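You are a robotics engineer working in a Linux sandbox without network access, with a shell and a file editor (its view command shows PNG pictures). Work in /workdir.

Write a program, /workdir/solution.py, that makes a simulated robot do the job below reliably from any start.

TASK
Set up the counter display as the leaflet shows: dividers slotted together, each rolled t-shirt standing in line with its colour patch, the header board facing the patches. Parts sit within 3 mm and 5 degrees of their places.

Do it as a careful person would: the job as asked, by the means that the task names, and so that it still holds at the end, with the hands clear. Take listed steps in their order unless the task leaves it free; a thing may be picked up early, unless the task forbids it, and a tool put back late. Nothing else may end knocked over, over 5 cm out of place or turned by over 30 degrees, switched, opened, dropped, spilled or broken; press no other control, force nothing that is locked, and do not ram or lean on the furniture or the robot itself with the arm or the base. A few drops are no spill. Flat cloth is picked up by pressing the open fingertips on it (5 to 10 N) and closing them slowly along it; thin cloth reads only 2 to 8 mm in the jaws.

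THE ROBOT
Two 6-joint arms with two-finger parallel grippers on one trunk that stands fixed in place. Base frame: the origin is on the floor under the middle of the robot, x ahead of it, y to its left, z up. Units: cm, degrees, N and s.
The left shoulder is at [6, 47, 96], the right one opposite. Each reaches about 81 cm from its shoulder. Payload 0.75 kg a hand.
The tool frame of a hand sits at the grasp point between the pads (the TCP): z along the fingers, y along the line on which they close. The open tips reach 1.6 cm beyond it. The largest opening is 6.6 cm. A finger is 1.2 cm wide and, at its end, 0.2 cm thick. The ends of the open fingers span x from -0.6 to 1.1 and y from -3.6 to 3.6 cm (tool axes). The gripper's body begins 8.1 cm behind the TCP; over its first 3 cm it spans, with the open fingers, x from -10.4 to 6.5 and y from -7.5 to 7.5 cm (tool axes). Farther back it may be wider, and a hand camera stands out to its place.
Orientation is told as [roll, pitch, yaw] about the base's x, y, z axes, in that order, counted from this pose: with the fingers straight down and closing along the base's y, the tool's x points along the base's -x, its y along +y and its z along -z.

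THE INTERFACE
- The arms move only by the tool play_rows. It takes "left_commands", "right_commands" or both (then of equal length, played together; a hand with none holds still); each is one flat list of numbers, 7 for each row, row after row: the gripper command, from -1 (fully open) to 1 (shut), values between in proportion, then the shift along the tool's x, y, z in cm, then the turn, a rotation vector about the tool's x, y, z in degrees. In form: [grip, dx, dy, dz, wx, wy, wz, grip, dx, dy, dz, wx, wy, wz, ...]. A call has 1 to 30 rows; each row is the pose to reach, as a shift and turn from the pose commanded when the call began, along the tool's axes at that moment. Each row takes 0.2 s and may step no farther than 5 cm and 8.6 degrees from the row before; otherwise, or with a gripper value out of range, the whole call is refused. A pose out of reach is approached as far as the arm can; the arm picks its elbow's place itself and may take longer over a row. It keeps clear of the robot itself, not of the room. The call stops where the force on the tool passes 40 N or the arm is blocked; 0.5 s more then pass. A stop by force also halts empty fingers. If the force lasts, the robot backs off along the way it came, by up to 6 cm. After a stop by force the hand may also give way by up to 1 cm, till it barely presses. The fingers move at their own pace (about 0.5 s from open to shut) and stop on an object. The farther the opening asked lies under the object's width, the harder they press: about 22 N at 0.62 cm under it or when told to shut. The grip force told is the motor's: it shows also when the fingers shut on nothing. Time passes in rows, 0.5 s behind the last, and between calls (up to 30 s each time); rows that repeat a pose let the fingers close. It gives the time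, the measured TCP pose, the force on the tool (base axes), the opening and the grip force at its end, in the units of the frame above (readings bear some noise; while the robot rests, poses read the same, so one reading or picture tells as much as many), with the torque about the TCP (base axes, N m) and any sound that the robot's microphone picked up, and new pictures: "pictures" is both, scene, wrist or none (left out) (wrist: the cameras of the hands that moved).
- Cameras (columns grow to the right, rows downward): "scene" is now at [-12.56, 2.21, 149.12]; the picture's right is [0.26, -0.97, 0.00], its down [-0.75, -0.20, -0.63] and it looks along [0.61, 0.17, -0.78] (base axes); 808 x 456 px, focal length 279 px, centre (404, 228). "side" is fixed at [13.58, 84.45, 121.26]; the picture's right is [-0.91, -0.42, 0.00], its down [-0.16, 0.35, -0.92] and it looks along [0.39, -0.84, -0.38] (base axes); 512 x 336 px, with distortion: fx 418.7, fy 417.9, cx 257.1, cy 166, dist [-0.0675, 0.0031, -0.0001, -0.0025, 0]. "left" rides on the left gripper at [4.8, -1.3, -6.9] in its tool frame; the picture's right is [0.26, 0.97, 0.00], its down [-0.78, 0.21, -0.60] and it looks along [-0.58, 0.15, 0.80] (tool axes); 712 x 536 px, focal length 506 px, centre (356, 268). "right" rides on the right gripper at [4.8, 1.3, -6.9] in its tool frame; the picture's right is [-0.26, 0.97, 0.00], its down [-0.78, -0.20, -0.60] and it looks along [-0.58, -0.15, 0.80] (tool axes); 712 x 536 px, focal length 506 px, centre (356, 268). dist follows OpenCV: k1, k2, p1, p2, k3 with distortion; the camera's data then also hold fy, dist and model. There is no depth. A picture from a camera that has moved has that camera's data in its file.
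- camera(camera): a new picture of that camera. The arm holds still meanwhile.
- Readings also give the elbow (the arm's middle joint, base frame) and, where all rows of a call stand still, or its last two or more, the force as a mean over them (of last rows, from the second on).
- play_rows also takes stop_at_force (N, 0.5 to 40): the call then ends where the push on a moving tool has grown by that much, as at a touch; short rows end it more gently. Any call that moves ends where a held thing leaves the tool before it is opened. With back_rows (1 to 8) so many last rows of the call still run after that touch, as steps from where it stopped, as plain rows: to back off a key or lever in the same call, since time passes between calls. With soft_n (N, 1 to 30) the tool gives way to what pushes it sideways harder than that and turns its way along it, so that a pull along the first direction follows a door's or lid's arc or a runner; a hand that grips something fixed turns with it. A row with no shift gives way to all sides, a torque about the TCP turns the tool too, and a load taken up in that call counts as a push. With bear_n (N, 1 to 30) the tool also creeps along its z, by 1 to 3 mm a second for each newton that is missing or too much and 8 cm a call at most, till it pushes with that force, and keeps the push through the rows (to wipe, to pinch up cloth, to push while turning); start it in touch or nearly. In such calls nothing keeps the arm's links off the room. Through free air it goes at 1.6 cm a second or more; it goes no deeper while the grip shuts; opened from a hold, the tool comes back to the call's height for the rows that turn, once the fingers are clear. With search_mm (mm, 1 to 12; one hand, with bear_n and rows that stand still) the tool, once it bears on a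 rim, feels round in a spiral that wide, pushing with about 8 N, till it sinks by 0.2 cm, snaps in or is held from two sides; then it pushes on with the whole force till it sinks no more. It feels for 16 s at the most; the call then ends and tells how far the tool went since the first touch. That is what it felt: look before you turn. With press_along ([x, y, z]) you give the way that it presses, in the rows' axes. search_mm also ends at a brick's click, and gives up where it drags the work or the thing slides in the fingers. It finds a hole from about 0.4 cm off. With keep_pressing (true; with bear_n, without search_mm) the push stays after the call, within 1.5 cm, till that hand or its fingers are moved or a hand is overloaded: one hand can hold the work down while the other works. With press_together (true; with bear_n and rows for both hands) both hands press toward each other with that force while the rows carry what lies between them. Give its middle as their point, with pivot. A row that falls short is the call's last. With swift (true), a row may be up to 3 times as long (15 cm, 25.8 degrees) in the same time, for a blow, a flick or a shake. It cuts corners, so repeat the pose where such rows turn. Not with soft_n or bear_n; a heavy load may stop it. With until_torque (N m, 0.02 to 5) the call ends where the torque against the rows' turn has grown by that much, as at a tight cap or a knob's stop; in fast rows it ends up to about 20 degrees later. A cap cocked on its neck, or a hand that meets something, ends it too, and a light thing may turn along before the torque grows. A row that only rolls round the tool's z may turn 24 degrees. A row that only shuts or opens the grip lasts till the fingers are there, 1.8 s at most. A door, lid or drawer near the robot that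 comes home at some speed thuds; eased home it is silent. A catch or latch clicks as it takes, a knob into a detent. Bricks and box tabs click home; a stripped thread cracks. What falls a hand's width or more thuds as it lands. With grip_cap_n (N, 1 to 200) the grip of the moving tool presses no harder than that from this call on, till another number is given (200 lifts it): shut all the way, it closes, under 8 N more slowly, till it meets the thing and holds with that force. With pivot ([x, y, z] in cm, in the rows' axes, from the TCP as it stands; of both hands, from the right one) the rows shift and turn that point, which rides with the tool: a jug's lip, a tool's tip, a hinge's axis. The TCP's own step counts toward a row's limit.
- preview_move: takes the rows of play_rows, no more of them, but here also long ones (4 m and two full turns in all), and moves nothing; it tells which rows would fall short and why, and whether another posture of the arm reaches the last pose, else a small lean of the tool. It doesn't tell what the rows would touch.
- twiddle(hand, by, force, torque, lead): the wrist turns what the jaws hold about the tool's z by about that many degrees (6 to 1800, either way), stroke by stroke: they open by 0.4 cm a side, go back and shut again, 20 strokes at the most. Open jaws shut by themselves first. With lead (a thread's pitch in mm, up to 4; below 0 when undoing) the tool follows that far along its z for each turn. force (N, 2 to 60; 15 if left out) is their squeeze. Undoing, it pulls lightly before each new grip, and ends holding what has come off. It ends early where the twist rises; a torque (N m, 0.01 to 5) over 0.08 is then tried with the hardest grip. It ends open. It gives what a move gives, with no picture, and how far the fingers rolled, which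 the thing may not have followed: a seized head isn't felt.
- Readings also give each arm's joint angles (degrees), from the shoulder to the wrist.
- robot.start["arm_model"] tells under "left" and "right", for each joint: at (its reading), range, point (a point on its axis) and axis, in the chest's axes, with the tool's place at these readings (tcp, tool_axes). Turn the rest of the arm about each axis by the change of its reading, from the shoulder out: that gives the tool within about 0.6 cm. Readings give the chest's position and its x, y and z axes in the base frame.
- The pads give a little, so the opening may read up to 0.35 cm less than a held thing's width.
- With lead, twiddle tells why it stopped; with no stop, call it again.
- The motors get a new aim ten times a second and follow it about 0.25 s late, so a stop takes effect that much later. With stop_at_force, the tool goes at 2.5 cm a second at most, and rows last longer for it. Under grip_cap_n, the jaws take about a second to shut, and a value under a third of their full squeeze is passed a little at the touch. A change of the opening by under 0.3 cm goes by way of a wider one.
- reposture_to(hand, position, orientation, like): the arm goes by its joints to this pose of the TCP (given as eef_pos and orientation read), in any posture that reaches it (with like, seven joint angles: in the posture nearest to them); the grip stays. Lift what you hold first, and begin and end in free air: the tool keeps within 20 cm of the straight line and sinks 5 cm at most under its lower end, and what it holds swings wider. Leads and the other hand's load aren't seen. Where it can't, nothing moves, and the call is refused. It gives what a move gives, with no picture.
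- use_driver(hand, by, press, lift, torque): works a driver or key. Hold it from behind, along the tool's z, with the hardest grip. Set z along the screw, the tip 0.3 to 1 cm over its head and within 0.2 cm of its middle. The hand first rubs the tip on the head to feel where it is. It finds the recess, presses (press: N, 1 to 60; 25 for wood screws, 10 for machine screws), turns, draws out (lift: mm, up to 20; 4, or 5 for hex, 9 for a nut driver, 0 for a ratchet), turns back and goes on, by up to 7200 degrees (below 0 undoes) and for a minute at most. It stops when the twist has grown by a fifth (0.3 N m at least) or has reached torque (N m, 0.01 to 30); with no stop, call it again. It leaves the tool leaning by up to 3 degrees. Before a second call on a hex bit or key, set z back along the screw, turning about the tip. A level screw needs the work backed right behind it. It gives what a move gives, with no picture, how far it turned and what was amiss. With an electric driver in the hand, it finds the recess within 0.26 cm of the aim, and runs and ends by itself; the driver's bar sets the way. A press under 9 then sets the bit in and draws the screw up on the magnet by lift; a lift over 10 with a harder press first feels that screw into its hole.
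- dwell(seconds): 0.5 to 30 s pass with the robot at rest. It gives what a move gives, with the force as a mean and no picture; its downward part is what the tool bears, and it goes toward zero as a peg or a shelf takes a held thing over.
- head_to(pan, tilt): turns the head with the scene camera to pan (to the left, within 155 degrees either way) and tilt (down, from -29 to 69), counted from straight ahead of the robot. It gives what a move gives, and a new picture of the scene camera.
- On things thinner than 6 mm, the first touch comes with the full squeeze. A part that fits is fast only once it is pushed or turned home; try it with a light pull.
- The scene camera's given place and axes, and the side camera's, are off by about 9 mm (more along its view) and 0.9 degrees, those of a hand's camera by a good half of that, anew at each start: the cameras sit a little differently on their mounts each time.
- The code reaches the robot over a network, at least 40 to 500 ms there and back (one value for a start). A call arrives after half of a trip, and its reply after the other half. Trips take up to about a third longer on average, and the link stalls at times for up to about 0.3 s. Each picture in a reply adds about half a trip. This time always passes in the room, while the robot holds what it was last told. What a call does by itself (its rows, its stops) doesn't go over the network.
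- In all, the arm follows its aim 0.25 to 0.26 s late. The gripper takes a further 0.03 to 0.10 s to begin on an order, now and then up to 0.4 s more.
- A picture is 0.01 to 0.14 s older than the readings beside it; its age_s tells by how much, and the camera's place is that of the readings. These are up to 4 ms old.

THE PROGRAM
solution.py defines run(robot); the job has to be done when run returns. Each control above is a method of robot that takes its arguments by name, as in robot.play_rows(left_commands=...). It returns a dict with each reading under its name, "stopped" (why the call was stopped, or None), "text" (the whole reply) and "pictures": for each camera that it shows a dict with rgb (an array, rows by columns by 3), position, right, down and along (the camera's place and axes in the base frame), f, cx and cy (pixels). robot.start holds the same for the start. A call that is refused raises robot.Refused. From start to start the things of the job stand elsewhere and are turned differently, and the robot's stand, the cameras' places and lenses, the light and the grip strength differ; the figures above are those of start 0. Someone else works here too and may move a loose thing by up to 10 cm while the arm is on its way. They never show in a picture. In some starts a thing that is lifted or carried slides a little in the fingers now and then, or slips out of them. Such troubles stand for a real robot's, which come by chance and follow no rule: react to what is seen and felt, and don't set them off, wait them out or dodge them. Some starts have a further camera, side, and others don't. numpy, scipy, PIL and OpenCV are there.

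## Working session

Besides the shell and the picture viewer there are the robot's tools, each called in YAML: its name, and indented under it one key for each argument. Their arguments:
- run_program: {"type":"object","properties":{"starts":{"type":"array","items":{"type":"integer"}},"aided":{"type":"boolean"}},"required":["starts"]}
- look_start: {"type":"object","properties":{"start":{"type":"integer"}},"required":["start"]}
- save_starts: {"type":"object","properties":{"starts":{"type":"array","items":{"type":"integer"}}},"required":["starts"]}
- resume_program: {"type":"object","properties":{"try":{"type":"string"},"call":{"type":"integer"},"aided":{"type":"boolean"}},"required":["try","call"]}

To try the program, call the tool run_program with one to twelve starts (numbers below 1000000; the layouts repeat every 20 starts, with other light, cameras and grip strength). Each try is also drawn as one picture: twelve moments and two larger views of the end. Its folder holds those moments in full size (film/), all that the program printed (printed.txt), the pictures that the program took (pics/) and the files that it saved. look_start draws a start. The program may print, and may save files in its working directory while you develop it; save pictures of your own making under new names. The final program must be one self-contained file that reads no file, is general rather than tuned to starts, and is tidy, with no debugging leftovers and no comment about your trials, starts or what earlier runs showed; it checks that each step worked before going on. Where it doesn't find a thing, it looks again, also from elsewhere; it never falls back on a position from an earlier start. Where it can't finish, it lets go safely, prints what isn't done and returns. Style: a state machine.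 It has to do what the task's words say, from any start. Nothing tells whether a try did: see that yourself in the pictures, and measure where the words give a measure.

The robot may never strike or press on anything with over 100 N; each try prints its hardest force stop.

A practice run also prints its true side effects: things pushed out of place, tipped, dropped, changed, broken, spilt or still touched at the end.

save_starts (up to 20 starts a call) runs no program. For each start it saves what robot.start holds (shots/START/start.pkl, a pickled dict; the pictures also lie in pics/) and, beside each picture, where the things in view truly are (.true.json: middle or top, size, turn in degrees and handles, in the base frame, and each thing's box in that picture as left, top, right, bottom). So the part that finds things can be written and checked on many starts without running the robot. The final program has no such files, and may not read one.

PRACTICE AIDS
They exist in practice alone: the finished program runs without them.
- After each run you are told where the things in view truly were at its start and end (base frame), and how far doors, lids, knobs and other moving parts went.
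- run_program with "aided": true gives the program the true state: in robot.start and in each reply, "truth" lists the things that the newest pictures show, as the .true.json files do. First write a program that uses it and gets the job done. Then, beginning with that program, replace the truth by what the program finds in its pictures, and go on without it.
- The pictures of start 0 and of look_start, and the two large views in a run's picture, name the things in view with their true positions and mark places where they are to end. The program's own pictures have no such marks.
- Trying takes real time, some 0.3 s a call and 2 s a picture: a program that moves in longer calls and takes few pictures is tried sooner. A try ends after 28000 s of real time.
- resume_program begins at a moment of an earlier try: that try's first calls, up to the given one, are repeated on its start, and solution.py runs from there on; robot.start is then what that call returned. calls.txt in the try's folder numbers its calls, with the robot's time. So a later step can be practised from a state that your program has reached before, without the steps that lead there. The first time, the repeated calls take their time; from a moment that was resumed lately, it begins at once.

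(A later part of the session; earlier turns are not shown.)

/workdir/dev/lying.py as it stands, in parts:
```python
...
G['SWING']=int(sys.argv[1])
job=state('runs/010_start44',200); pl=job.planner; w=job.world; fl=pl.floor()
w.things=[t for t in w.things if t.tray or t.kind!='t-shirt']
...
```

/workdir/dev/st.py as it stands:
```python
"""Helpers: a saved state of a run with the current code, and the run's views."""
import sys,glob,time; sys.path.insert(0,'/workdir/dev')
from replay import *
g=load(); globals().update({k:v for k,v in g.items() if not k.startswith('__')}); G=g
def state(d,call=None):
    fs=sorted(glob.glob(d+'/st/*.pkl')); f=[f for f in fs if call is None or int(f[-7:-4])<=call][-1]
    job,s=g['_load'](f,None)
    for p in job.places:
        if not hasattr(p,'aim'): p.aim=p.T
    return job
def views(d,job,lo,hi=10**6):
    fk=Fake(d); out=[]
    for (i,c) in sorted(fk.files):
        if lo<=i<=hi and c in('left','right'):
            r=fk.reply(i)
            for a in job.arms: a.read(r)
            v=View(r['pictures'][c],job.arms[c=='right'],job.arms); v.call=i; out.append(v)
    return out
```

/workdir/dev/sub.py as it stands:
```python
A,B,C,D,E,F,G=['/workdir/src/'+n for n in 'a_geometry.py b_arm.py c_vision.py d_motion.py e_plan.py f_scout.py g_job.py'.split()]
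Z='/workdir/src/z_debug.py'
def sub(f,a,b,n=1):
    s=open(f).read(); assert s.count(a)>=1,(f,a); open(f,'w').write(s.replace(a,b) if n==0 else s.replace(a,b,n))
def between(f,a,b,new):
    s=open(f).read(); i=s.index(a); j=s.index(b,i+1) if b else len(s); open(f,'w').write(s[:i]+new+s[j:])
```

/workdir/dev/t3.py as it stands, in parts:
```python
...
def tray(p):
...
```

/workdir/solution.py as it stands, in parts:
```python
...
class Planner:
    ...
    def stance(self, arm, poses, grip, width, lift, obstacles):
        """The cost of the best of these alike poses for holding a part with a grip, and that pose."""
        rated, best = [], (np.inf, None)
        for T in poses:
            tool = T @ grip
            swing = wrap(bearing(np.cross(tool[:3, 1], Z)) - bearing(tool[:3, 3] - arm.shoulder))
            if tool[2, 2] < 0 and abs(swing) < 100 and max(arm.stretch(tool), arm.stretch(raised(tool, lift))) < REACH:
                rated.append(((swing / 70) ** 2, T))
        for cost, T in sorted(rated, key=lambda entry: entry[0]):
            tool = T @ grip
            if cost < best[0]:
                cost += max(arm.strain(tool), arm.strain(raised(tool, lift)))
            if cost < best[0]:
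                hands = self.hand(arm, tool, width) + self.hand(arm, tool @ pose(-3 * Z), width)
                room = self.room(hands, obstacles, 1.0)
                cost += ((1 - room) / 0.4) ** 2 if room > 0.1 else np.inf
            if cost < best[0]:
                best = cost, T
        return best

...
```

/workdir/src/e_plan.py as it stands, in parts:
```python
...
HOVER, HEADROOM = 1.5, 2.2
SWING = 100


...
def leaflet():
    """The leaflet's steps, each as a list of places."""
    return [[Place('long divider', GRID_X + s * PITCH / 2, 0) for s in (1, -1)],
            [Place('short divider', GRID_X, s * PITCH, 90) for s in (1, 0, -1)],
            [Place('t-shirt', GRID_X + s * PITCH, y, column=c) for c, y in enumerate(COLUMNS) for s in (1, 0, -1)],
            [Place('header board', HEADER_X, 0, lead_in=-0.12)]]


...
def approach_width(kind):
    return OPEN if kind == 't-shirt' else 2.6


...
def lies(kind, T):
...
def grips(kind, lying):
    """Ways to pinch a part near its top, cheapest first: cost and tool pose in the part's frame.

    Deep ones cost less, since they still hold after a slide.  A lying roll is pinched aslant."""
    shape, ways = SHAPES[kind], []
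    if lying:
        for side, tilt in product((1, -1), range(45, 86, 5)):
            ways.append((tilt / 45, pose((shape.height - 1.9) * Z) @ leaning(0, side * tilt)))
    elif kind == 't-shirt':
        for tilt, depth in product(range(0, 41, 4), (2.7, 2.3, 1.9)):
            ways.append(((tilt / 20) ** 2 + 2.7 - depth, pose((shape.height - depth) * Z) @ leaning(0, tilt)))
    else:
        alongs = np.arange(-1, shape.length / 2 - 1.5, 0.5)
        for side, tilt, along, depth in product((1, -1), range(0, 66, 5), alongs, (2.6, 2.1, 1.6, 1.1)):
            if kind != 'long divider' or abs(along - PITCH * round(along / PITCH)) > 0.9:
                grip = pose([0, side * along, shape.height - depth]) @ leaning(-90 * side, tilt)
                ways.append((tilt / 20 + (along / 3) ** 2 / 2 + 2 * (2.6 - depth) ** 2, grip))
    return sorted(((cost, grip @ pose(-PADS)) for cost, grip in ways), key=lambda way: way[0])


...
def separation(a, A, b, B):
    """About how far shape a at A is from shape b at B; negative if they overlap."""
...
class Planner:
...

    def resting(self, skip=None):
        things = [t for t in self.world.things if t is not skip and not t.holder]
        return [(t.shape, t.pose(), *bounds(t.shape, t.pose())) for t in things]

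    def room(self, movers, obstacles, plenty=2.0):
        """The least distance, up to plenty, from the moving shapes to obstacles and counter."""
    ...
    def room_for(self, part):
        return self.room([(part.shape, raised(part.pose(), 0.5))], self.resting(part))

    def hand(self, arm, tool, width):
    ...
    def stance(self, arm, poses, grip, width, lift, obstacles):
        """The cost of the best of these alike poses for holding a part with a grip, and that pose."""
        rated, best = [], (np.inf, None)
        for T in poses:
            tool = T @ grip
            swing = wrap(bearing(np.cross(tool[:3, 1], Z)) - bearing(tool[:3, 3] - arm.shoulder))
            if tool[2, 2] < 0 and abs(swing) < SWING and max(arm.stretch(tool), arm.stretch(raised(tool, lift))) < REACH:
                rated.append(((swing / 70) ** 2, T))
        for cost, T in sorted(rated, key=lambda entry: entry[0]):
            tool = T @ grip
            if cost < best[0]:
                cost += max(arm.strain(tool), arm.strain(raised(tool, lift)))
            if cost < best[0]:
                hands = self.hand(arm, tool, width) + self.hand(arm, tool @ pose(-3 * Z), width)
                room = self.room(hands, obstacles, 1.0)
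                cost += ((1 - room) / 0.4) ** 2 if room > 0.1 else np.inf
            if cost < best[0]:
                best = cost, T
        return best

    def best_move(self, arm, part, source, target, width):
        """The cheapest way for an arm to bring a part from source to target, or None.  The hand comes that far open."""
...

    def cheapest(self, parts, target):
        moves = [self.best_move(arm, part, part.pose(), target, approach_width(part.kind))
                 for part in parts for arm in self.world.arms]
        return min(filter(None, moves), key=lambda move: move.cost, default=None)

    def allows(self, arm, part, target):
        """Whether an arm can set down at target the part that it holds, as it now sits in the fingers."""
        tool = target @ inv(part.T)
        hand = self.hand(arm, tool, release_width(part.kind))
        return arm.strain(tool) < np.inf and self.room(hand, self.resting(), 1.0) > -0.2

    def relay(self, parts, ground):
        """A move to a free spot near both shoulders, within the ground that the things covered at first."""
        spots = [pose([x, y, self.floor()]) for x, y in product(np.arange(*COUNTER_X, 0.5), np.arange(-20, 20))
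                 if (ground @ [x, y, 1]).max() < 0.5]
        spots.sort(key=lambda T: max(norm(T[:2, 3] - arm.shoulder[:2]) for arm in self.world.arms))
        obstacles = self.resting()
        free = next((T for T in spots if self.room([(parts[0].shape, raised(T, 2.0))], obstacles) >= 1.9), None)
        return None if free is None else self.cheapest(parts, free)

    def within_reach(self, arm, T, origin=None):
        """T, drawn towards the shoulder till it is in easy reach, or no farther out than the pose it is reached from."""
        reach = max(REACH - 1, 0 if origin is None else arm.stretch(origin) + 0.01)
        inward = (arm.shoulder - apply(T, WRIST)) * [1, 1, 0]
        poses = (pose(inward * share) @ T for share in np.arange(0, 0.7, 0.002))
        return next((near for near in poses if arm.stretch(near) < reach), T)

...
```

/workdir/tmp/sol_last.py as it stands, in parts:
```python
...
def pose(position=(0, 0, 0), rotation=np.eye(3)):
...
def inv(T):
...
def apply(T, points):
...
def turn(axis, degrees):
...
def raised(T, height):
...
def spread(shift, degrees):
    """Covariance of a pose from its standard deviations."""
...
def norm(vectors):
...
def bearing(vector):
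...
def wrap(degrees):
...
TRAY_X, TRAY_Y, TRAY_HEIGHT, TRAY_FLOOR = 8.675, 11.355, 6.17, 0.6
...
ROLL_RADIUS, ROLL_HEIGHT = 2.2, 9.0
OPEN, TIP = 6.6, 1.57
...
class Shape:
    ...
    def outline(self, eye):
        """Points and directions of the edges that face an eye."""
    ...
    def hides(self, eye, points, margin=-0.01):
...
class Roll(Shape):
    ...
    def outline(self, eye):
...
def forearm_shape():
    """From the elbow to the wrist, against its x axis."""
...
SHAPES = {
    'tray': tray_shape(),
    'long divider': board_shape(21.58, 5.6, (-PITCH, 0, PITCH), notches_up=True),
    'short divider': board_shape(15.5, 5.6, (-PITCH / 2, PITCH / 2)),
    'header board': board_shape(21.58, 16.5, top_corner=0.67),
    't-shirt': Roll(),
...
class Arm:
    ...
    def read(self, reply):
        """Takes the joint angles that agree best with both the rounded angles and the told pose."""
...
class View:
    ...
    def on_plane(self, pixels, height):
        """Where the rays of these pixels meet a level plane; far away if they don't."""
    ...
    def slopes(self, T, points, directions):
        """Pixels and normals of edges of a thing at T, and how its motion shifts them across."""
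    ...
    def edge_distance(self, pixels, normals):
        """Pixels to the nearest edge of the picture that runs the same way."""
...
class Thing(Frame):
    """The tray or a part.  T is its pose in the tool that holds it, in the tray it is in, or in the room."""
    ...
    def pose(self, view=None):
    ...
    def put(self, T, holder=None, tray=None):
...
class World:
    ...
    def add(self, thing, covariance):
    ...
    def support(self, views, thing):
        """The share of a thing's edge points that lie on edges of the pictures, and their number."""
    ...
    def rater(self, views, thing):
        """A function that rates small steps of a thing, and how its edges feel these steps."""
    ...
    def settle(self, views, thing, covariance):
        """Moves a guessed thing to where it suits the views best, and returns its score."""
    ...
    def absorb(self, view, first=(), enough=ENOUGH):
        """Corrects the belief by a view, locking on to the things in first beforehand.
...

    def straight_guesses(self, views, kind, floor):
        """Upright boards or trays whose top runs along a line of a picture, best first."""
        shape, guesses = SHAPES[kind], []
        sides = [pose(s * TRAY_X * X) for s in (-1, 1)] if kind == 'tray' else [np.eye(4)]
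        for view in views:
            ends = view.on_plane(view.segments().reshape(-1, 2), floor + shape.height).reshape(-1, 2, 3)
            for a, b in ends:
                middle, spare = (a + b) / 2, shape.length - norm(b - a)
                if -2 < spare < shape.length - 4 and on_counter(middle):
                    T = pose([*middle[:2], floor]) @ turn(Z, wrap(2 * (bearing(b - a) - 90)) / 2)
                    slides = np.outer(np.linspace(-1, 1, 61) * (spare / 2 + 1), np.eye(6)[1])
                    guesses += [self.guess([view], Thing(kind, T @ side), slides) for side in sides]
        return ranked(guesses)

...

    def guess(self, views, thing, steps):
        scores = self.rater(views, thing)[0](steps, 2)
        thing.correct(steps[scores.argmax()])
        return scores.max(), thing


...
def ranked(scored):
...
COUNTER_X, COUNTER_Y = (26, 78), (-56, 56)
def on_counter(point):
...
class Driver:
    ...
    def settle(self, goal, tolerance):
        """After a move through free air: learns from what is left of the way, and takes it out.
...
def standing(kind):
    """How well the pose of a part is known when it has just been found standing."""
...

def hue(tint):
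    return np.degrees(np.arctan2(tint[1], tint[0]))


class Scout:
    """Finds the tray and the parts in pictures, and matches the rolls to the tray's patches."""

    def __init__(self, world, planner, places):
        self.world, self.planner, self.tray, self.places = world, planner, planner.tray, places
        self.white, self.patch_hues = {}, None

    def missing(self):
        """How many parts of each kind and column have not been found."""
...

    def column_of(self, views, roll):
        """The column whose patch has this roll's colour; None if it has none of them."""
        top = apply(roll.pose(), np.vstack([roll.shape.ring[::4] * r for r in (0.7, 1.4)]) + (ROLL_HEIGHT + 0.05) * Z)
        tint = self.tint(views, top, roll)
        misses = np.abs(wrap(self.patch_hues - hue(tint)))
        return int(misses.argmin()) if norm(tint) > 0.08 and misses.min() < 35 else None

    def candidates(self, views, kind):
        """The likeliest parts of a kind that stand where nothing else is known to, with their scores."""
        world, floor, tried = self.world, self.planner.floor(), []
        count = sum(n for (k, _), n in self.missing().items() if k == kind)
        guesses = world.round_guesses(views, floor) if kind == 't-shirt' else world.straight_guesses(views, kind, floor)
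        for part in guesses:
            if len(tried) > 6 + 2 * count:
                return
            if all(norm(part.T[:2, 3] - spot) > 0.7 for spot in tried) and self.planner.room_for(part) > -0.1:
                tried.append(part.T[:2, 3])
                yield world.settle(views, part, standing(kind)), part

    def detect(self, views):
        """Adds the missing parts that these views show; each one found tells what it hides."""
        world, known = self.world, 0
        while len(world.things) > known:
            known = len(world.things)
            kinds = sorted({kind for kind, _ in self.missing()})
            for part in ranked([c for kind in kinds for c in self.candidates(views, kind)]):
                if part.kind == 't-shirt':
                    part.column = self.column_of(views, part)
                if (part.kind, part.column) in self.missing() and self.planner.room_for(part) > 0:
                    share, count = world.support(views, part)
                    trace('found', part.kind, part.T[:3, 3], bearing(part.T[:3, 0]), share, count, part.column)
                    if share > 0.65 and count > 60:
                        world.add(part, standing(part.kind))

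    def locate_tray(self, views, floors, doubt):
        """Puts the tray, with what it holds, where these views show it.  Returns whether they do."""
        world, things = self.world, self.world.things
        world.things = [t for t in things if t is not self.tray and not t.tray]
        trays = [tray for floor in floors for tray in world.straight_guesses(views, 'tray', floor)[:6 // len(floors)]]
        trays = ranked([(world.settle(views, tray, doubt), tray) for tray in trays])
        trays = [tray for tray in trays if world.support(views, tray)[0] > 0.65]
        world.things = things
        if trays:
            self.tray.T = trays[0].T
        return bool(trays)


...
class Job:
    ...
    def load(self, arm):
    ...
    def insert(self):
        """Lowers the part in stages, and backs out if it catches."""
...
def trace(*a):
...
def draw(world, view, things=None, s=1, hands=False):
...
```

```bash
cd /workdir && python - <<'E'
import sys; sys.path.insert(0,'dev')
from sub import *
sub(E,"abs(swing) < SWING and","abs(swing) < 100 and")
sub(E,"\nSWING = 100","")
sub(E,"range(45, 86, 5)):\n            ways.append((tilt / 45,","range(50, 76, 5)):\n            ways.append((tilt / 45,")
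between(E,"    def cheapest(","    def allows(",'''    def cheapest(self, parts, target):
        """The best move of any of these parts.  A board that leans out of reach is righted by the closing fingers."""
        as_found = [(part, part.pose(), approach_width(part.kind)) for part in parts]
        righted = [(part, pose(T[:3, 3]) @ turn(Z, bearing(T[:3, 1]) - 90), OPEN) for part, T, _ in as_found
                   if part.kind == 'header board' and norm(T[:2, 2]) * part.shape.height < 2.8]
        for choices in (as_found, righted):
            moves = [self.best_move(arm, part, source, target, width)
                     for part, source, width in choices for arm in self.world.arms]
            if any(moves):
                return min(filter(None, moves), key=lambda move: move.cost)
        return None

''')
between(E,"    def relay(","    def within_reach(",'''    def relay(self, rolls, ground):
        """A move that stands a roll on a free spot nearer to both shoulders, on the ground the things covered at first."""
        def remoteness(T):
            return max(norm(T[:2, 3] - arm.shoulder[:2]) for arm in self.world.arms)
        spots = [pose([x, y, self.floor()]) for x, y in product(np.arange(*COUNTER_X, 0.5), np.arange(-20, 20))
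                 if (ground @ [x, y, 1]).max() < 0.5]
        obstacles, tried = self.resting(), []
        for T in sorted(spots, key=remoteness):
            if len(tried) < 3 and all(norm(T[:2, 3] - spot) > 7 for spot in tried):
                if self.room([(SHAPES['t-shirt'], raised(T, 2.0))], obstacles) >= 1.9:
                    tried.append(T[:2, 3])
                    move = self.cheapest([roll for roll in rolls if lies(roll.kind, roll.pose())
                                          or remoteness(roll.pose()) > remoteness(T) + 2], T)
                    if move:
                        return move
        return None

''')

between(C,"    def straight_guesses(","    def guess(",'''    def straight_guesses(self, views, kind, floor, attitudes):
        """Boards or trays whose top runs along a line of a picture, best first.

        attitudes are the poses that the thing may have below such a line, if that runs along y over the origin."""
        shape, guesses = SHAPES[kind], []
        for view in views:
            segments = view.segments().reshape(-1, 2)
            for attitude in attitudes:
                for a, b in view.on_plane(segments, floor + apply(attitude, shape.height * Z)[2]).reshape(-1, 2, 3):
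                    middle, spare = (a + b) / 2, shape.length - norm(b - a)
                    if -2 < spare < shape.length - 4 and on_counter(middle):
                        T = pose([*middle[:2], floor]) @ turn(Z, wrap(2 * (bearing(b - a) - 90)) / 2)
                        slides = np.outer(np.linspace(-1, 1, 61) * (spare / 2 + 1), np.eye(6)[1])
                        guesses.append(self.guess([view], Thing(kind, T @ attitude), slides))
        return ranked(guesses)

    def round_guesses(self, views, poses):
        """Rolls within 2 cm of these poses where the views show something like one, best first."""
        shifts = np.array([(x, y, 0) for x, y in product(np.arange(-2, 2.1, 0.25), repeat=2)])
        return ranked([self.guess(views, Thing('t-shirt', T), np.c_[shifts @ T[:3, :3], 0 * shifts]) for T in poses])

''')

between(F,"def hue(","class Scout",'''def fallen(kind):
    """How far a part that has fallen may be from a guess at its pose."""
    return spread(0.4, [4, 4, 0]) if kind == 't-shirt' else spread(0.5, [3, 5, 2.5])


def hue(tint):
    return np.degrees(np.arctan2(tint[..., 1], tint[..., 0]))


''')
between(F,"    def column_of(","    def locate_tray(",'''    def column_of(self, views, roll):
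        """The column whose patch has the colour of this roll's top, or its ends if it lies; None if there is none."""
        ends = (1, ROLL_HEIGHT - 1) if lies(roll.kind, roll.pose()) else [ROLL_HEIGHT]
        points = np.vstack([roll.shape.ring[::4] * radius + z * Z for radius in (0.7, 1.4) for z in ends])
        tint = self.tint(views, apply(roll.pose(), points), roll)
        misses = np.abs(wrap(self.patch_hues - hue(tint)))
        return int(misses.argmin()) if norm(tint) > 0.08 and misses.min() < 35 else None

    def coloured_spots(self, views, column):
        """The spots, on the counter or on top of the tray, that look most like the inside of a column's roll."""
        heights = self.planner.floor() + ROLL_RADIUS + np.array([0, TRAY_HEIGHT])
        spots = np.array(list(product(np.arange(*COUNTER_X, 1.5), np.arange(*COUNTER_Y, 1.5), heights)))
        votes = np.zeros(len(spots))
        for view in views:
            shown = self.world.shown(view, spots)
            tints = view.tints(spots[shown]) - self.white[view.arm]
            votes[shown] += norm(tints) * np.exp(-(wrap(hue(tints) - self.patch_hues[column]) / 25) ** 2) - 0.15
        return spots[np.argsort(-votes)[:14]]

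    def guesses(self, views, kind, upset):
        """Where parts of a kind may stand, or if they may be upset, also lean or lie."""
        floor = self.planner.floor()
        if kind != 't-shirt':
            stands = product((0, 1.2), range(-36, 37, 12)) if upset else [(0, 0)]
            height = SHAPES[kind].height
            attitudes = [pose([-height * np.sin(np.radians(lean)), 0, z]) @ turn(Y, lean) for z, lean in stands]
            return self.world.straight_guesses(views, kind, floor, attitudes)
        poses = [pose([x, y, floor]) for x, y in product(np.arange(*COUNTER_X, 4), np.arange(*COUNTER_Y, 4))]
        for column in [column for k, column in self.missing() if k == kind and upset]:
            poses += [pose(spot) @ turn(Z, yaw) @ turn(Y, 90) @ pose(-ROLL_HEIGHT / 2 * Z)
                      for spot in self.coloured_spots(views, column) for yaw in range(0, 180, 15)]
        return self.world.round_guesses(views, poses)

    def candidates(self, views, kind, upset):
        """The likeliest parts of a kind that are where nothing else is known to be, with their scores."""
        world, tried = self.world, []
        count = sum(n for (k, _), n in self.missing().items() if k == kind)
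        for part in self.guesses(views, kind, upset):
            if len(tried) > 6 + 2 * count:
                return
            if all(norm(part.T[:2, 3] - spot) > 0.7 for spot in tried) and self.planner.room_for(part) > -0.1:
                tried.append(part.T[:2, 3])
                if upset:
                    world.settle(views, part, fallen(kind))
                yield world.settle(views, part, standing(kind)), part

    def detect(self, views, upset=False):
        """Adds the missing parts that these views show; each one found tells what it hides."""
        world, known = self.world, 0
        while len(world.things) > known:
            known = len(world.things)
            kinds = sorted({kind for kind, _ in self.missing()})
            for part in ranked([c for kind in kinds for c in self.candidates(views, kind, upset)]):
                if part.kind == 't-shirt':
                    part.column = self.column_of(views, part)
                if (part.kind, part.column) in self.missing() and self.planner.room_for(part) > 0:
                    share, count = world.support(views, part)
                    trace('found', part.kind, part.T[:3, 3], bearing(part.T[:3, 0]), part.T[:3, 2], share, count, part.column)
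                    if share > 0.65 and count > 60:
                        part.put(part.T, tray=self.tray if self.planner.over_tray(part.T) else None)
                        world.add(part, standing(part.kind))

''')
sub(F,'''        trays = [tray for floor in floors for tray in world.straight_guesses(views, 'tray', floor)[:6 // len(floors)]]
''','''        walls = [pose(side * TRAY_X * X) for side in (-1, 1)]
        trays = sum((world.straight_guesses(views, 'tray', floor, walls)[:6 // len(floors)] for floor in floors), [])
''')
sub(E,'''    def resting(self''','''    def over_tray(self, T):
        return (np.abs(apply(inv(self.tray.T), T[:3, 3])[:2]) < (TRAY_X, TRAY_Y)).all()

    def resting(self''')
E
cat > dev/fall.py <<'E'
"""Detection of dropped parts in the last tour of a drop test."""
import sys; sys.path.insert(0,'/workdir/dev')
from st import *
d='runs/'+sys.argv[1]; job=state(d); w=job.world
L=open(d+'/trace.txt').read().split('\n'); first=max(int(l.split()[0]) for l in L if 'SETBACK' in l)
V=views(d,job,first+1); print(len(V),'views')
for a in job.arms: a.forearm=forearm_shape()
w.things=[job.tray]; job.scout.places=sum(leaflet(),[])
for v in V: w.absorb(v,[job.tray])
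t0=time.process_time(); job.scout.detect(V); print('plain',time.process_time()-t0,job.scout.missing()); G['_OUT'].append('--')
t0=time.process_time(); job.scout.detect(V,True); print('upset',time.process_time()-t0,job.scout.missing())
print('\n'.join(l for l in G['_OUT'] if 'found' in l or '--' in l))
pickle.dump([(t.kind,t.pose(),t.column) for t in w.things],open('tmp/things_%s.pkl'%sys.argv[1],'wb'))
for v in V: cv2.imwrite('tmp/rp/%s_%03d.jpg'%(sys.argv[1],v.call),draw(w,v))
E
(python dev/fall.py 011_start2 > tmp/f2.txt 2>&1 & python dev/fall.py 011_start8 > tmp/f8.txt 2>&1; wait); cat tmp/f2.txt tmp/f8.txt | cut -c1-150
```

```text
20 views
plain 102.04556461 Counter({('t-shirt', 0): 1, ('t-shirt', 2): 1, ('header board', None): 1})
upset 319.304947667 Counter({('t-shirt', 0): 1})
  0 found long divider [44.14 33.13 75.05] -0.29 [-0.00 0.00 1.00] 0.87 2111 None
  0 found long divider [59.78 32.86 74.98] -0.67 [-0.01 0.01 1.00] 0.80 2493 None
  0 found short divider [49.31 32.83 75.12] -0.17 [0.00 0.00 1.00] 0.83 1836 None
  0 found short divider [54.53 32.96 75.13] 0.28 [-0.01 -0.01 1.00] 0.84 1875 None
  0 found t-shirt [51.80 -13.52 75.16] 0.00 [0.00 -0.00 1.00] 0.88 1161 3
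  0 found t-shirt [41.84 -13.59 75.16] -0.00 [0.01 0.01 1.00] 0.94 884 1
  0 found t-shirt [61.50 -13.52 75.11] 0.00 [0.00 -0.00 1.00] 0.89 1050 0
  0 found t-shirt [51.81 -21.37 75.16] 0.00 [-0.00 0.00 1.00] 0.89 950 3
  0 found t-shirt [51.52 -29.03 75.14] -0.00 [0.01 0.00 1.00] 0.97 757 1
  0 found t-shirt [41.77 -29.14 75.18] 0.00 [-0.00 0.00 1.00] 0.94 673 2
  0 found t-shirt [61.77 -37.14 75.16] -0.00 [0.00 0.01 1.00] 0.95 732 1
  0 found t-shirt [41.75 -21.34 75.22] -0.00 [0.01 0.00 1.00] 0.96 627 3
  0 found t-shirt [41.73 -36.94 75.18] -0.00 [0.01 0.00 1.00] 0.95 498 2
  0 found short divider [38.86 32.91 75.44] 0.30 [0.05 -0.02 1.00] 0.72 1280 None
  0 found t-shirt [62.12 -21.58 75.13] 0.00 [-0.02 0.01 1.00] 0.76 935 0
--
  0 found header board [71.02 4.47 75.72] -6.18 [0.51 0.01 0.86] 0.65 2120 None
  0 found header board [71.13 4.51 75.61] -5.40 [0.51 0.00 0.86] 0.64 2120 None
  0 found t-shirt [57.52 -28.17 77.31] 89.63 [-0.00 1.00 0.01] 0.89 596 2
  0 found header board [71.39 4.42 75.42] -4.89 [0.47 0.01 0.88] 0.62 2121 None
  0 found header board [71.15 4.51 75.58] -5.16 [0.50 0.00 0.87] 0.66 2122 None
20 views
plain 101.115374191 Counter({('header board', None): 1})
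upset 93.649973641 Counter()
  0 found long divider [59.61 33.50 75.10] 0.84 [0.00 -0.00 1.00] 0.85 2404 None
  0 found short divider [54.49 33.35 75.03] 0.70 [-0.00 0.00 1.00] 0.88 1837 None
  0 found short divider [49.20 33.48 75.11] 0.85 [-0.00 -0.00 1.00] 0.84 1742 None
  0 found t-shirt [52.26 -13.14 75.15] 0.00 [-0.00 0.00 1.00] 0.92 1171 3
  0 found t-shirt [42.31 -13.23 75.14] 0.00 [0.00 -0.00 1.00] 0.96 921 1
  0 found t-shirt [61.68 -13.11 75.12] -0.00 [0.00 0.00 1.00] 0.92 1074 0
  0 found t-shirt [52.35 -28.63 75.13] -0.00 [0.00 0.00 1.00] 0.87 852 1
  0 found t-shirt [52.31 -20.93 75.17] 0.00 [0.00 -0.00 1.00] 0.90 910 3
  0 found t-shirt [61.86 -21.04 75.12] -0.00 [-0.00 -0.00 1.00] 0.92 905 0
  0 found t-shirt [42.35 -21.03 75.11] -0.00 [0.00 0.00 1.00] 0.96 657 3
  0 found t-shirt [42.46 -28.84 75.12] -0.00 [-0.00 -0.00 1.00] 0.98 639 2
  0 found t-shirt [52.50 -36.38 75.12] 0.00 [-0.00 0.00 1.00] 0.94 684 2
  0 found t-shirt [42.54 -36.67 75.12] 0.00 [-0.00 0.01 1.00] 0.98 528 2
  0 found t-shirt [61.12 -29.13 75.13] 0.00 [-0.00 0.00 1.00] 0.91 683 0
  0 found t-shirt [62.57 -36.44 75.09] -0.00 [0.01 0.01 1.00] 0.95 570 1
  0 found long divider [45.00 30.82 75.54] -0.65 [0.01 0.05 1.00] 0.63 2274 None
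  0 found short divider [38.81 33.47 75.27] 0.03 [0.02 0.02 1.00] 0.71 1149 None
  0 found long divider [45.04 30.92 75.53] -0.08 [0.00 0.03 1.00] 0.62 2270 None
  0 found long divider [45.03 30.95 75.45] 0.30 [0.01 0.01 1.00] 0.56 2272 None
  0 found long divider [44.94 30.81 75.64] -0.10 [0.01 0.04 1.00] 0.66 2270 None
--
  0 found header board [64.68 33.42 76.05] 0.55 [0.35 0.00 0.94] 0.89 1749 None
```

```bash
cd /workdir && cat > dev/fall2.py <<'E'
"""Takes single parts out of the found things and looks for them as upset parts."""
import sys; sys.path.insert(0,'/workdir/dev')
from st import *
def setup(name):
    d='runs/'+name; job=state(d); w=job.world
    L=open(d+'/trace.txt').read().split('\n'); first=max(int(l.split()[0]) for l in L if 'SETBACK' in l)
    V=views(d,job,first+1)
    for a in job.arms: a.forearm=forearm_shape()
    w.things=[job.tray]; job.scout.places=sum(leaflet(),[])
    for v in V: w.absorb(v,[job.tray])
    for k,T,c in pickle.load(open('tmp/things_%s.pkl'%name,'rb'))[1:]:
        t=Thing(k,T); t.column=c; w.add(t,standing(k))
    return job,w,V
E
python - <<'E'
import sys; sys.path.insert(0,'dev')
from fall2 import *
job,w,V=setup('011_start2'); sc=job.scout
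print(sc.patch_hues)
for t in w.things:
    if t.kind=='t-shirt':
        p=apply(t.pose(),[[0,0,8.9],[0.5,0,8.9]]); print(t.column,sc.tint(V,p,t),end=' ')
print('wood',sc.tint(V,np.array([[33,y,74.8] for y in range(-30,30,5)])), 'mat', sc.tint(V,np.array([[38,y,75.2] for y in range(-5,15,5)])))
print(sc.coloured_spots(V,0)); 
keep=list(w.things); w.things=[t for t in keep if not(t.column==1 and t.T[0,3]>60)]; print(sc.coloured_spots(V,1)); w.things=keep
t0=time.process_time(); gs=sc.guesses(V,'t-shirt',True); print(time.process_time()-t0,len(gs))
for p in gs[:25]: print(apply(p.T,4.5*Z),p.T[:3,2],w.rater(V,p)[0](np.zeros((1,6)),2),'%.2f'%job.planner.room_for(p))
E
```

```text
[ -29.85   51.1   140.39 -142.53]
3 [-0.61 -0.44] 1 [0.55 0.8 ] 0 [ 0.2 -0.2] 3 [-0.66 -0.46] 1 [0.5  0.71] 2 [-0.35  0.19] 1 [0.37 0.5 ] 3 [-0.76 -0.49] 2 [-0.36  0.2 ] 0 [ 0.22 -0.21] 2 [-0.31  0.19] wood [0.28 0.2 ] mat [-0.13 -0.11]
[[ 59.   -12.5   83.49]
 [ 69.5  -26.    77.32]
 [ 59.   -14.    83.49]
 [ 68.   -27.5   77.32]
 [ 59.   -15.5   83.49]
 [ 60.5  -20.    83.49]
 [ 60.5  -15.5   83.49]
 [ 65.   -51.5   77.32]
 [ 68.   -26.    77.32]
 [ 60.5  -15.5   77.32]
 [ 69.5  -27.5   77.32]
 [ 57.5  -44.    83.49]
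 [ 66.5  -47.    77.32]
 [ 71.   -48.5   77.32]]
[[ 74.   -15.5   77.32]
 [ 71.   -14.    77.32]
 [ 60.5  -36.5   77.32]
 [ 60.5  -36.5   83.49]
 [ 60.5  -38.    77.32]
 [ 50.   -27.5   83.49]
 [ 60.5  -35.    77.32]
 [ 50.   -27.5   77.32]
 [ 59.   -36.5   77.32]
 [ 63.5  -36.5   77.32]
 [ 71.   -15.5   77.32]
 [ 62.   -36.5   83.49]
 [ 59.   -35.    83.49]
 [ 77.   -14.    77.32]]
41.509451221 29
[ 51.75 -13.5   79.62] [0. 0. 1.] [459.67] -0.21
[ 61.5  -13.5   79.62] [0. 0. 1.] [503.63] -0.15
[ 51.5  -29.    79.62] [0. 0. 1.] [386.32] -0.19
[ 51.75 -21.25  79.62] [0. 0. 1.] [357.94] -0.25
[ 52.   -13.5   79.62] [0. 0. 1.] [324.51] -0.32
[ 42.   -13.5   79.62] [0. 0. 1.] [330.41] -0.30
[ 61.75 -37.    79.62] [0. 0. 1.] [314.68] -0.26
[ 52.   -21.25  79.62] [0. 0. 1.] [284.94] -0.34
[ 62.   -21.5   79.62] [0. 0. 1.] [358.92] -0.26
[ 41.75 -21.25  79.62] [0. 0. 1.] [257.49] -0.21
[ 41.75 -29.    79.62] [0. 0. 1.] [224.28] -0.26
[ 41.75 -37.    79.62] [0. 0. 1.] [220.22] -0.22
[ 69.25 -27.75  77.32] [-0.71  0.71  0.  ] [100.88] 0.58
[ 69.25 -27.75  77.32] [-0.71  0.71  0.  ] [100.88] 0.58
[ 69.25 -27.75  77.32] [-0.71  0.71  0.  ] [100.88] 0.58
[ 69.75 -28.25  77.32] [-0.71  0.71  0.  ] [120.05] 0.58
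[ 52.   -29.    79.62] [0. 0. 1.] [102.9] -0.59
[ 66.75 -24.25  77.32] [-0.5   0.87  0.  ] [42.87] -1.55
[ 52.   -14.    79.62] [0. 0. 1.] [37.81] -0.59
[ 41.75 -14.    79.62] [0. 0. 1.] [-3.06] -0.57
[ 62.25 -22.    79.62] [0. 0. 1.] [35.05] -0.62
[ 67.75 -25.75  77.32] [-0.5   0.87  0.  ] [31.8] -0.00
[ 60.25 -17.5   79.62] [0. 0. 1.] [-55.61] -0.31
[ 69.75 -27.5   77.32] [-0.5   0.87  0.  ] [10.98] 0.58
[ 71.75 -13.75  79.62] [0. 0. 1.] [15.43] 0.62
```

```bash
cd /workdir && python - <<'E'
import sys; sys.path.insert(0,'dev')
from fall2 import *
job,w,V=setup('011_start2'); sc=job.scout
w.things=[t for t in w.things if t.kind!='header board']
p=Thing('t-shirt',pose([69.25,-27.75,77.32])@turn(Z,135)@turn(Y,90)@pose(-4.5*Z))
for c in (fallen,standing,standing):
    t0=time.process_time(); s=w.settle(V,p,c('t-shirt')); print(s,apply(p.T,4.5*Z),p.T[:3,2],w.support(V,p),sc.column_of(V,p),job.planner.room_for(p),time.process_time()-t0)
pts=apply(p.T,np.vstack([p.shape.ring[::4]*r+z*Z for r in (.7,1.4) for z in (1,8)]))
print(sc.tint(V,pts,p))
for v in V:
    m=w.shown(v,pts,p)
    if m.any(): print(v.call,m.sum(),sc.tint([v],pts,p),w.support([v],p))
E
```

```text
150.35514727168734 [ 70.16 -28.3   76.83] [-0.75  0.63  0.17] (np.float64(0.8143322475570033), 614) 0 -0.6476067439489128 0.4339503259999997
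187.35272246221325 [ 70.08 -28.24  76.84] [-0.76  0.63  0.17] (np.float64(0.825944170771757), 609) 0 -0.6151331290619169 0.4347077600000002
192.6486654573996 [ 70.11 -28.26  76.83] [-0.76  0.63  0.17] (np.float64(0.8226600985221675), 609) 0 -0.6292420502322358 0.44281934099999987
[ 0.31 -0.19]
137 9 [ 0.18 -0.16] (np.float64(0.8846153846153846), 26)
138 36 [ 0.25 -0.17] (np.float64(0.5789473684210527), 57)
141 22 [ 0.21 -0.02] (np.float64(0.6290322580645161), 62)
144 7 [ 0.29 -0.21] (np.float64(0.5555555555555556), 18)
145 23 [ 0.18 -0.15] (np.float64(0.5555555555555556), 36)
153 2 [ 0.39 -0.18] (np.float64(0.8823529411764706), 17)
154 48 [ 0.31 -0.22] (np.float64(0.9509803921568627), 102)
155 48 [ 0.33 -0.19] (np.float64(0.896551724137931), 87)
159 48 [ 0.32 -0.21] (np.float64(0.9117647058823529), 102)
160 48 [ 0.32 -0.22] (np.float64(0.9117647058823529), 102)
```

```bash
cd /workdir && python - <<'E'
import sys; sys.path.insert(0,'dev')
from sub import *
sub(E,'''        return self.room([(part.shape, raised(part.pose(), 0.5))], self.resting(part))
''','''        """How far a part is from the other things."""
        T = raised(part.pose(), 0.5)
        return min(separation(part.shape, T, shape, at) for shape, at, _, _ in self.resting(part))
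''')
sub(F,"if share > 0.65 and count > 60:","if share > (0.73 if upset else 0.65) and count > 60:")
E
cat > tmp/t1.py <<'E'
import sys; sys.path.insert(0,'dev')
from fall2 import *
job,w,V=setup(sys.argv[1]); sc=job.scout; keep=list(w.things)
for test in eval(sys.argv[2]):
    gone=[t for t in keep if norm(t.T[:2,3]-test)<3]
    w.things=[t for t in keep if t not in gone and not(t.kind=='header board' and t.T[1,3]<10)]
    sc.places=[t for t in w.things+gone if t.kind!='tray'] if gone else sum(leaflet(),[])
    G['_OUT'].clear(); t0=time.process_time(); sc.detect(V,True)
    print(test,[t.kind for t in gone],'%.0f s'%(time.process_time()-t0),sc.missing()); print('\n'.join(G['_OUT']),flush=True)
E
(python tmp/t1.py 011_start2 '[(38.8,33),(0,0),(59.8,33)]' > tmp/f2.txt 2>&1 & python tmp/t1.py 011_start8 '[(45,31),(38.8,33.4),(61.1,-29.1)]' > tmp/f8.txt 2>&1; wait); cat tmp/f2.txt tmp/f8.txt | cut -c1-150
```

```text
(38.8, 33) ['short divider'] 79 s Counter()
  0 found short divider [73.05 -6.56 73.56] -1.74 [-0.81 0.05 0.59] 0.61 1749 None
  0 found short divider [31.04 -36.95 74.65] 0.56 [-0.15 -0.05 0.99] 0.78 274 None
(0, 0) [] 168 s Counter({('header board', None): 1})
  0 found header board [71.04 4.47 75.66] -5.68 [0.51 0.00 0.86] 0.65 2123 None
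  0 found header board [71.14 4.45 75.66] -5.21 [0.50 0.01 0.86] 0.64 2117 None
  0 found header board [70.83 5.16 75.77] 4.36 [0.48 -0.01 0.88] 0.63 2097 None
  0 found t-shirt [73.53 -31.09 76.04] 137.91 [-0.76 0.63 0.18] 0.81 611 0
  0 found header board [71.12 4.42 75.64] -6.01 [0.50 0.01 0.87] 0.65 2120 None
  0 found header board [71.30 4.39 75.48] -5.99 [0.47 0.01 0.88] 0.62 2121 None
  0 found header board [70.98 4.44 75.83] -6.32 [0.50 0.01 0.87] 0.63 2118 None
(59.8, 33) ['long divider'] 74 s Counter({('long divider', None): 1})
  0 found long divider [30.94 -34.61 74.44] -0.12 [-0.12 0.00 0.99] 0.65 350 None
  0 found long divider [31.22 -35.61 74.40] 1.60 [-0.16 0.02 0.99] 0.71 393 None
  0 found long divider [31.24 -9.31 74.08] -0.43 [-0.20 0.00 0.98] 0.54 825 None
  0 found long divider [30.94 -27.59 74.47] -0.80 [-0.12 0.10 0.99] 0.58 450 None
  0 found long divider [31.01 -30.20 74.12] -0.18 [-0.13 0.06 0.99] 0.56 416 None
  0 found long divider [31.19 -6.45 73.74] -0.18 [-0.12 0.01 0.99] 0.49 765 None
(45, 31) ['long divider'] 94 s Counter()
  0 found long divider [44.65 31.02 76.53] 0.63 [-0.00 -0.00 1.00] 0.92 2260 None
(38.8, 33.4) ['short divider'] 70 s Counter()
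  0 found short divider [72.53 1.39 73.56] -0.99 [-0.79 0.06 0.61] 0.68 1765 None
  0 found short divider [72.44 1.11 73.53] -1.44 [-0.79 0.03 0.62] 0.70 1743 None
  0 found short divider [72.40 1.50 73.54] -1.56 [-0.77 0.12 0.63] 0.70 1787 None
  0 found short divider [71.98 13.19 74.30] -1.55 [-0.80 -0.07 0.60] 0.66 1986 None
  0 found short divider [31.94 -36.16 72.57] 1.02 [-0.11 -0.03 0.99] 0.74 312 None
(61.1, -29.1) ['t-shirt'] 36 s Counter()
  0 found t-shirt [61.10 -29.11 75.14] -0.00 [0.01 0.01 1.00] 0.92 683 0
```

```bash
cd /workdir && python - <<'E'
import sys; sys.path.insert(0,'dev')
from fall2 import *
def split(w,V,t):
    m,u=[],[]
    for v in V:
        T,p,d=w.outline(v,t); m.append(v.edge_distance(*v.slopes(T,p,d)[:2])<1.5); u.append(np.abs(d[:,2])>0.5)
    m,u=np.concatenate(m),np.concatenate(u)
    return '%.2f/%d upright %.2f/%d level %.2f'%(m.mean(),len(m),m[u].mean(),u.sum(),m[~u].mean())
def mk(kind,p,yaw,z):
    z=np.array(z,float); z/=norm(z); y=np.array([-np.sin(np.radians(yaw)),np.cos(np.radians(yaw)),0]); x=np.cross(y,z); x/=norm(x)
    return Thing(kind,pose(p,np.c_[x,np.cross(z,x),z]))
for name,false in (('011_start2',[('short divider',[31.04,-36.95,74.65],.56,[-.15,-.05,.99]),('long divider',[31.22,-35.61,74.4],1.6,[-.16,.02,.99])]),('011_start8',[('short divider',[72.4,1.5,73.54],-1.56,[-.77,.12,.63]),('short divider',[31.94,-36.16,72.57],1,[-.11,-.03,.99])])):
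    job,w,V=setup(name); print(name)
    for t in w.things[1:]: print('  ',t.kind,t.T[:3,3],split(w,V,t))
    for f in false:
        t=mk(*f); w.settle(V,t,standing(t.kind)); print('  FALSE',t.kind,t.T[:3,3],split(w,V,t))
import pickle
job=state('runs/010_start44',30); w=job.world; V=views('runs/010_start44',job,0,24); V=V[5:8]+V[13:]; print(len(V))
for t in w.things[1:]: print('  ',t.kind,t.T[:3,3],split(w,V,t))
E
```

```text
011_start2
   long divider [44.14 33.13 75.05] 0.87/2111 upright 0.76/752 level 0.93
   long divider [59.78 32.86 74.98] 0.83/2365 upright 0.75/871 level 0.87
   short divider [49.31 32.83 75.12] 0.83/1836 upright 0.72/715 level 0.90
   short divider [54.53 32.96 75.13] 0.84/1875 upright 0.75/733 level 0.90
   t-shirt [ 51.8  -13.52  75.16] 0.89/1137 upright 0.92/654 level 0.85
   t-shirt [ 41.84 -13.59  75.16] 0.96/865 upright 0.96/471 level 0.96
   t-shirt [ 61.5  -13.52  75.11] 0.89/1050 upright 0.94/622 level 0.82
   t-shirt [ 51.81 -21.37  75.16] 0.90/941 upright 0.94/498 level 0.85
   t-shirt [ 51.52 -29.03  75.14] 0.97/757 upright 0.97/388 level 0.98
   t-shirt [ 41.77 -29.14  75.18] 0.98/625 upright 0.99/320 level 0.98
   t-shirt [ 61.77 -37.14  75.16] 0.96/720 upright 0.97/430 level 0.94
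   t-shirt [ 41.75 -21.34  75.22] 0.96/627 upright 0.96/330 level 0.96
   t-shirt [ 41.73 -36.94  75.18] 0.95/498 upright 0.95/258 level 0.94
   short divider [38.86 32.91 75.44] 0.72/1280 upright 0.51/475 level 0.84
   t-shirt [ 62.12 -21.58  75.13] 0.85/821 upright 0.84/502 level 0.87
   t-shirt [ 57.52 -28.17  77.31] 0.89/596 upright 0.88/321 level 0.91
   header board [71.15  4.51 75.58] 0.66/2122 upright 0.68/1172 level 0.62
  FALSE short divider [ 31.07 -37.06  74.7 ] 0.77/275 upright 0.81/112 level 0.74
  FALSE long divider [ 31.04 -36.07  74.31] 0.69/369 upright 0.73/135 level 0.66
011_start8
   long divider [59.61 33.5  75.1 ] 0.88/2308 upright 0.85/861 level 0.90
   short divider [54.49 33.35 75.03] 0.89/1816 upright 0.85/693 level 0.91
   short divider [49.2  33.48 75.11] 0.87/1674 upright 0.80/676 level 0.92
   t-shirt [ 52.26 -13.14  75.15] 0.93/1145 upright 0.95/654 level 0.90
   t-shirt [ 42.31 -13.23  75.14] 0.98/902 upright 0.99/495 level 0.98
   t-shirt [ 61.68 -13.11  75.12] 0.92/1069 upright 0.96/627 level 0.87
   t-shirt [ 52.35 -28.63  75.13] 0.97/754 upright 0.96/387 level 0.97
   t-shirt [ 52.31 -20.93  75.17] 0.91/900 upright 0.95/474 level 0.87
   t-shirt [ 61.86 -21.04  75.12] 0.92/905 upright 0.92/516 level 0.92
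   t-shirt [ 42.35 -21.03  75.11] 0.97/651 upright 0.98/341 level 0.96
   t-shirt [ 42.46 -28.84  75.12] 0.98/639 upright 0.98/333 level 0.98
   t-shirt [ 52.5  -36.38  75.12] 0.94/684 upright 0.96/365 level 0.92
   t-shirt [ 42.54 -36.67  75.12] 0.98/528 upright 0.97/271 level 0.98
   t-shirt [ 61.12 -29.13  75.13] 0.91/683 upright 0.93/398 level 0.89
   t-shirt [ 62.57 -36.44  75.09] 0.95/570 upright 0.94/338 level 0.95
   short divider [38.81 33.47 75.27] 0.71/1149 upright 0.58/431 level 0.79
   long divider [44.94 30.81 75.64] 0.66/2270 upright 0.46/802 level 0.76
   header board [64.68 33.42 76.05] 0.89/1749 upright 0.90/864 level 0.88
  FALSE short divider [72.42  1.23 73.49] 0.69/1759 upright 0.55/642 level 0.78
  FALSE short divider [ 31.95 -36.29  72.43] 0.75/313 upright 0.58/99 level 0.83
6
   long divider [ 1.   -0.01  5.36] 0.07/519 upright 0.04/168 level 0.09
   long divider [59.44 33.13 75.19] 0.88/710 upright 0.83/248 level 0.90
   short divider [38.6  33.1  75.22] 0.88/490 upright 0.80/196 level 0.94
   short divider [49.02 33.11 75.2 ] 0.80/332 upright 0.72/148 level 0.87
   short divider [54.24 33.12 75.2 ] 0.86/405 upright 0.79/162 level 0.91
   header board [64.62 33.14 75.22] 0.85/727 upright 0.83/349 level 0.86
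   t-shirt [ 41.62 -29.    75.25] 0.99/306 upright 1.00/162 level 0.98
   t-shirt [ 51.62 -28.98  75.26] 0.99/333 upright 1.00/168 level 0.98
   t-shirt [ 41.62 -21.2   75.27] 0.94/298 upright 0.93/162 level 0.95
   t-shirt [ 51.59 -13.4   75.26] 0.88/344 upright 0.90/188 level 0.85
   t-shirt [ 61.6  -21.19  75.22] 0.90/357 upright 0.92/189 level 0.88
   t-shirt [ 51.62 -21.19  75.25] 0.88/367 upright 0.89/196 level 0.87
   t-shirt [ 51.63 -36.8   75.23] 0.96/286 upright 0.94/154 level 0.98
   t-shirt [ 61.6  -13.38  75.25] 0.88/348 upright 0.91/198 level 0.84
   t-shirt [ 41.61 -13.41  75.26] 0.94/283 upright 0.93/156 level 0.94
   t-shirt [ 61.64 -36.8   75.21] 0.90/290 upright 0.85/162 level 0.97
   t-shirt [ 41.62 -36.78  75.21] 0.98/210 upright 0.98/107 level 0.98
   t-shirt [ 61.63 -29.01  75.25] 0.89/314 upright 0.90/164 level 0.88
```

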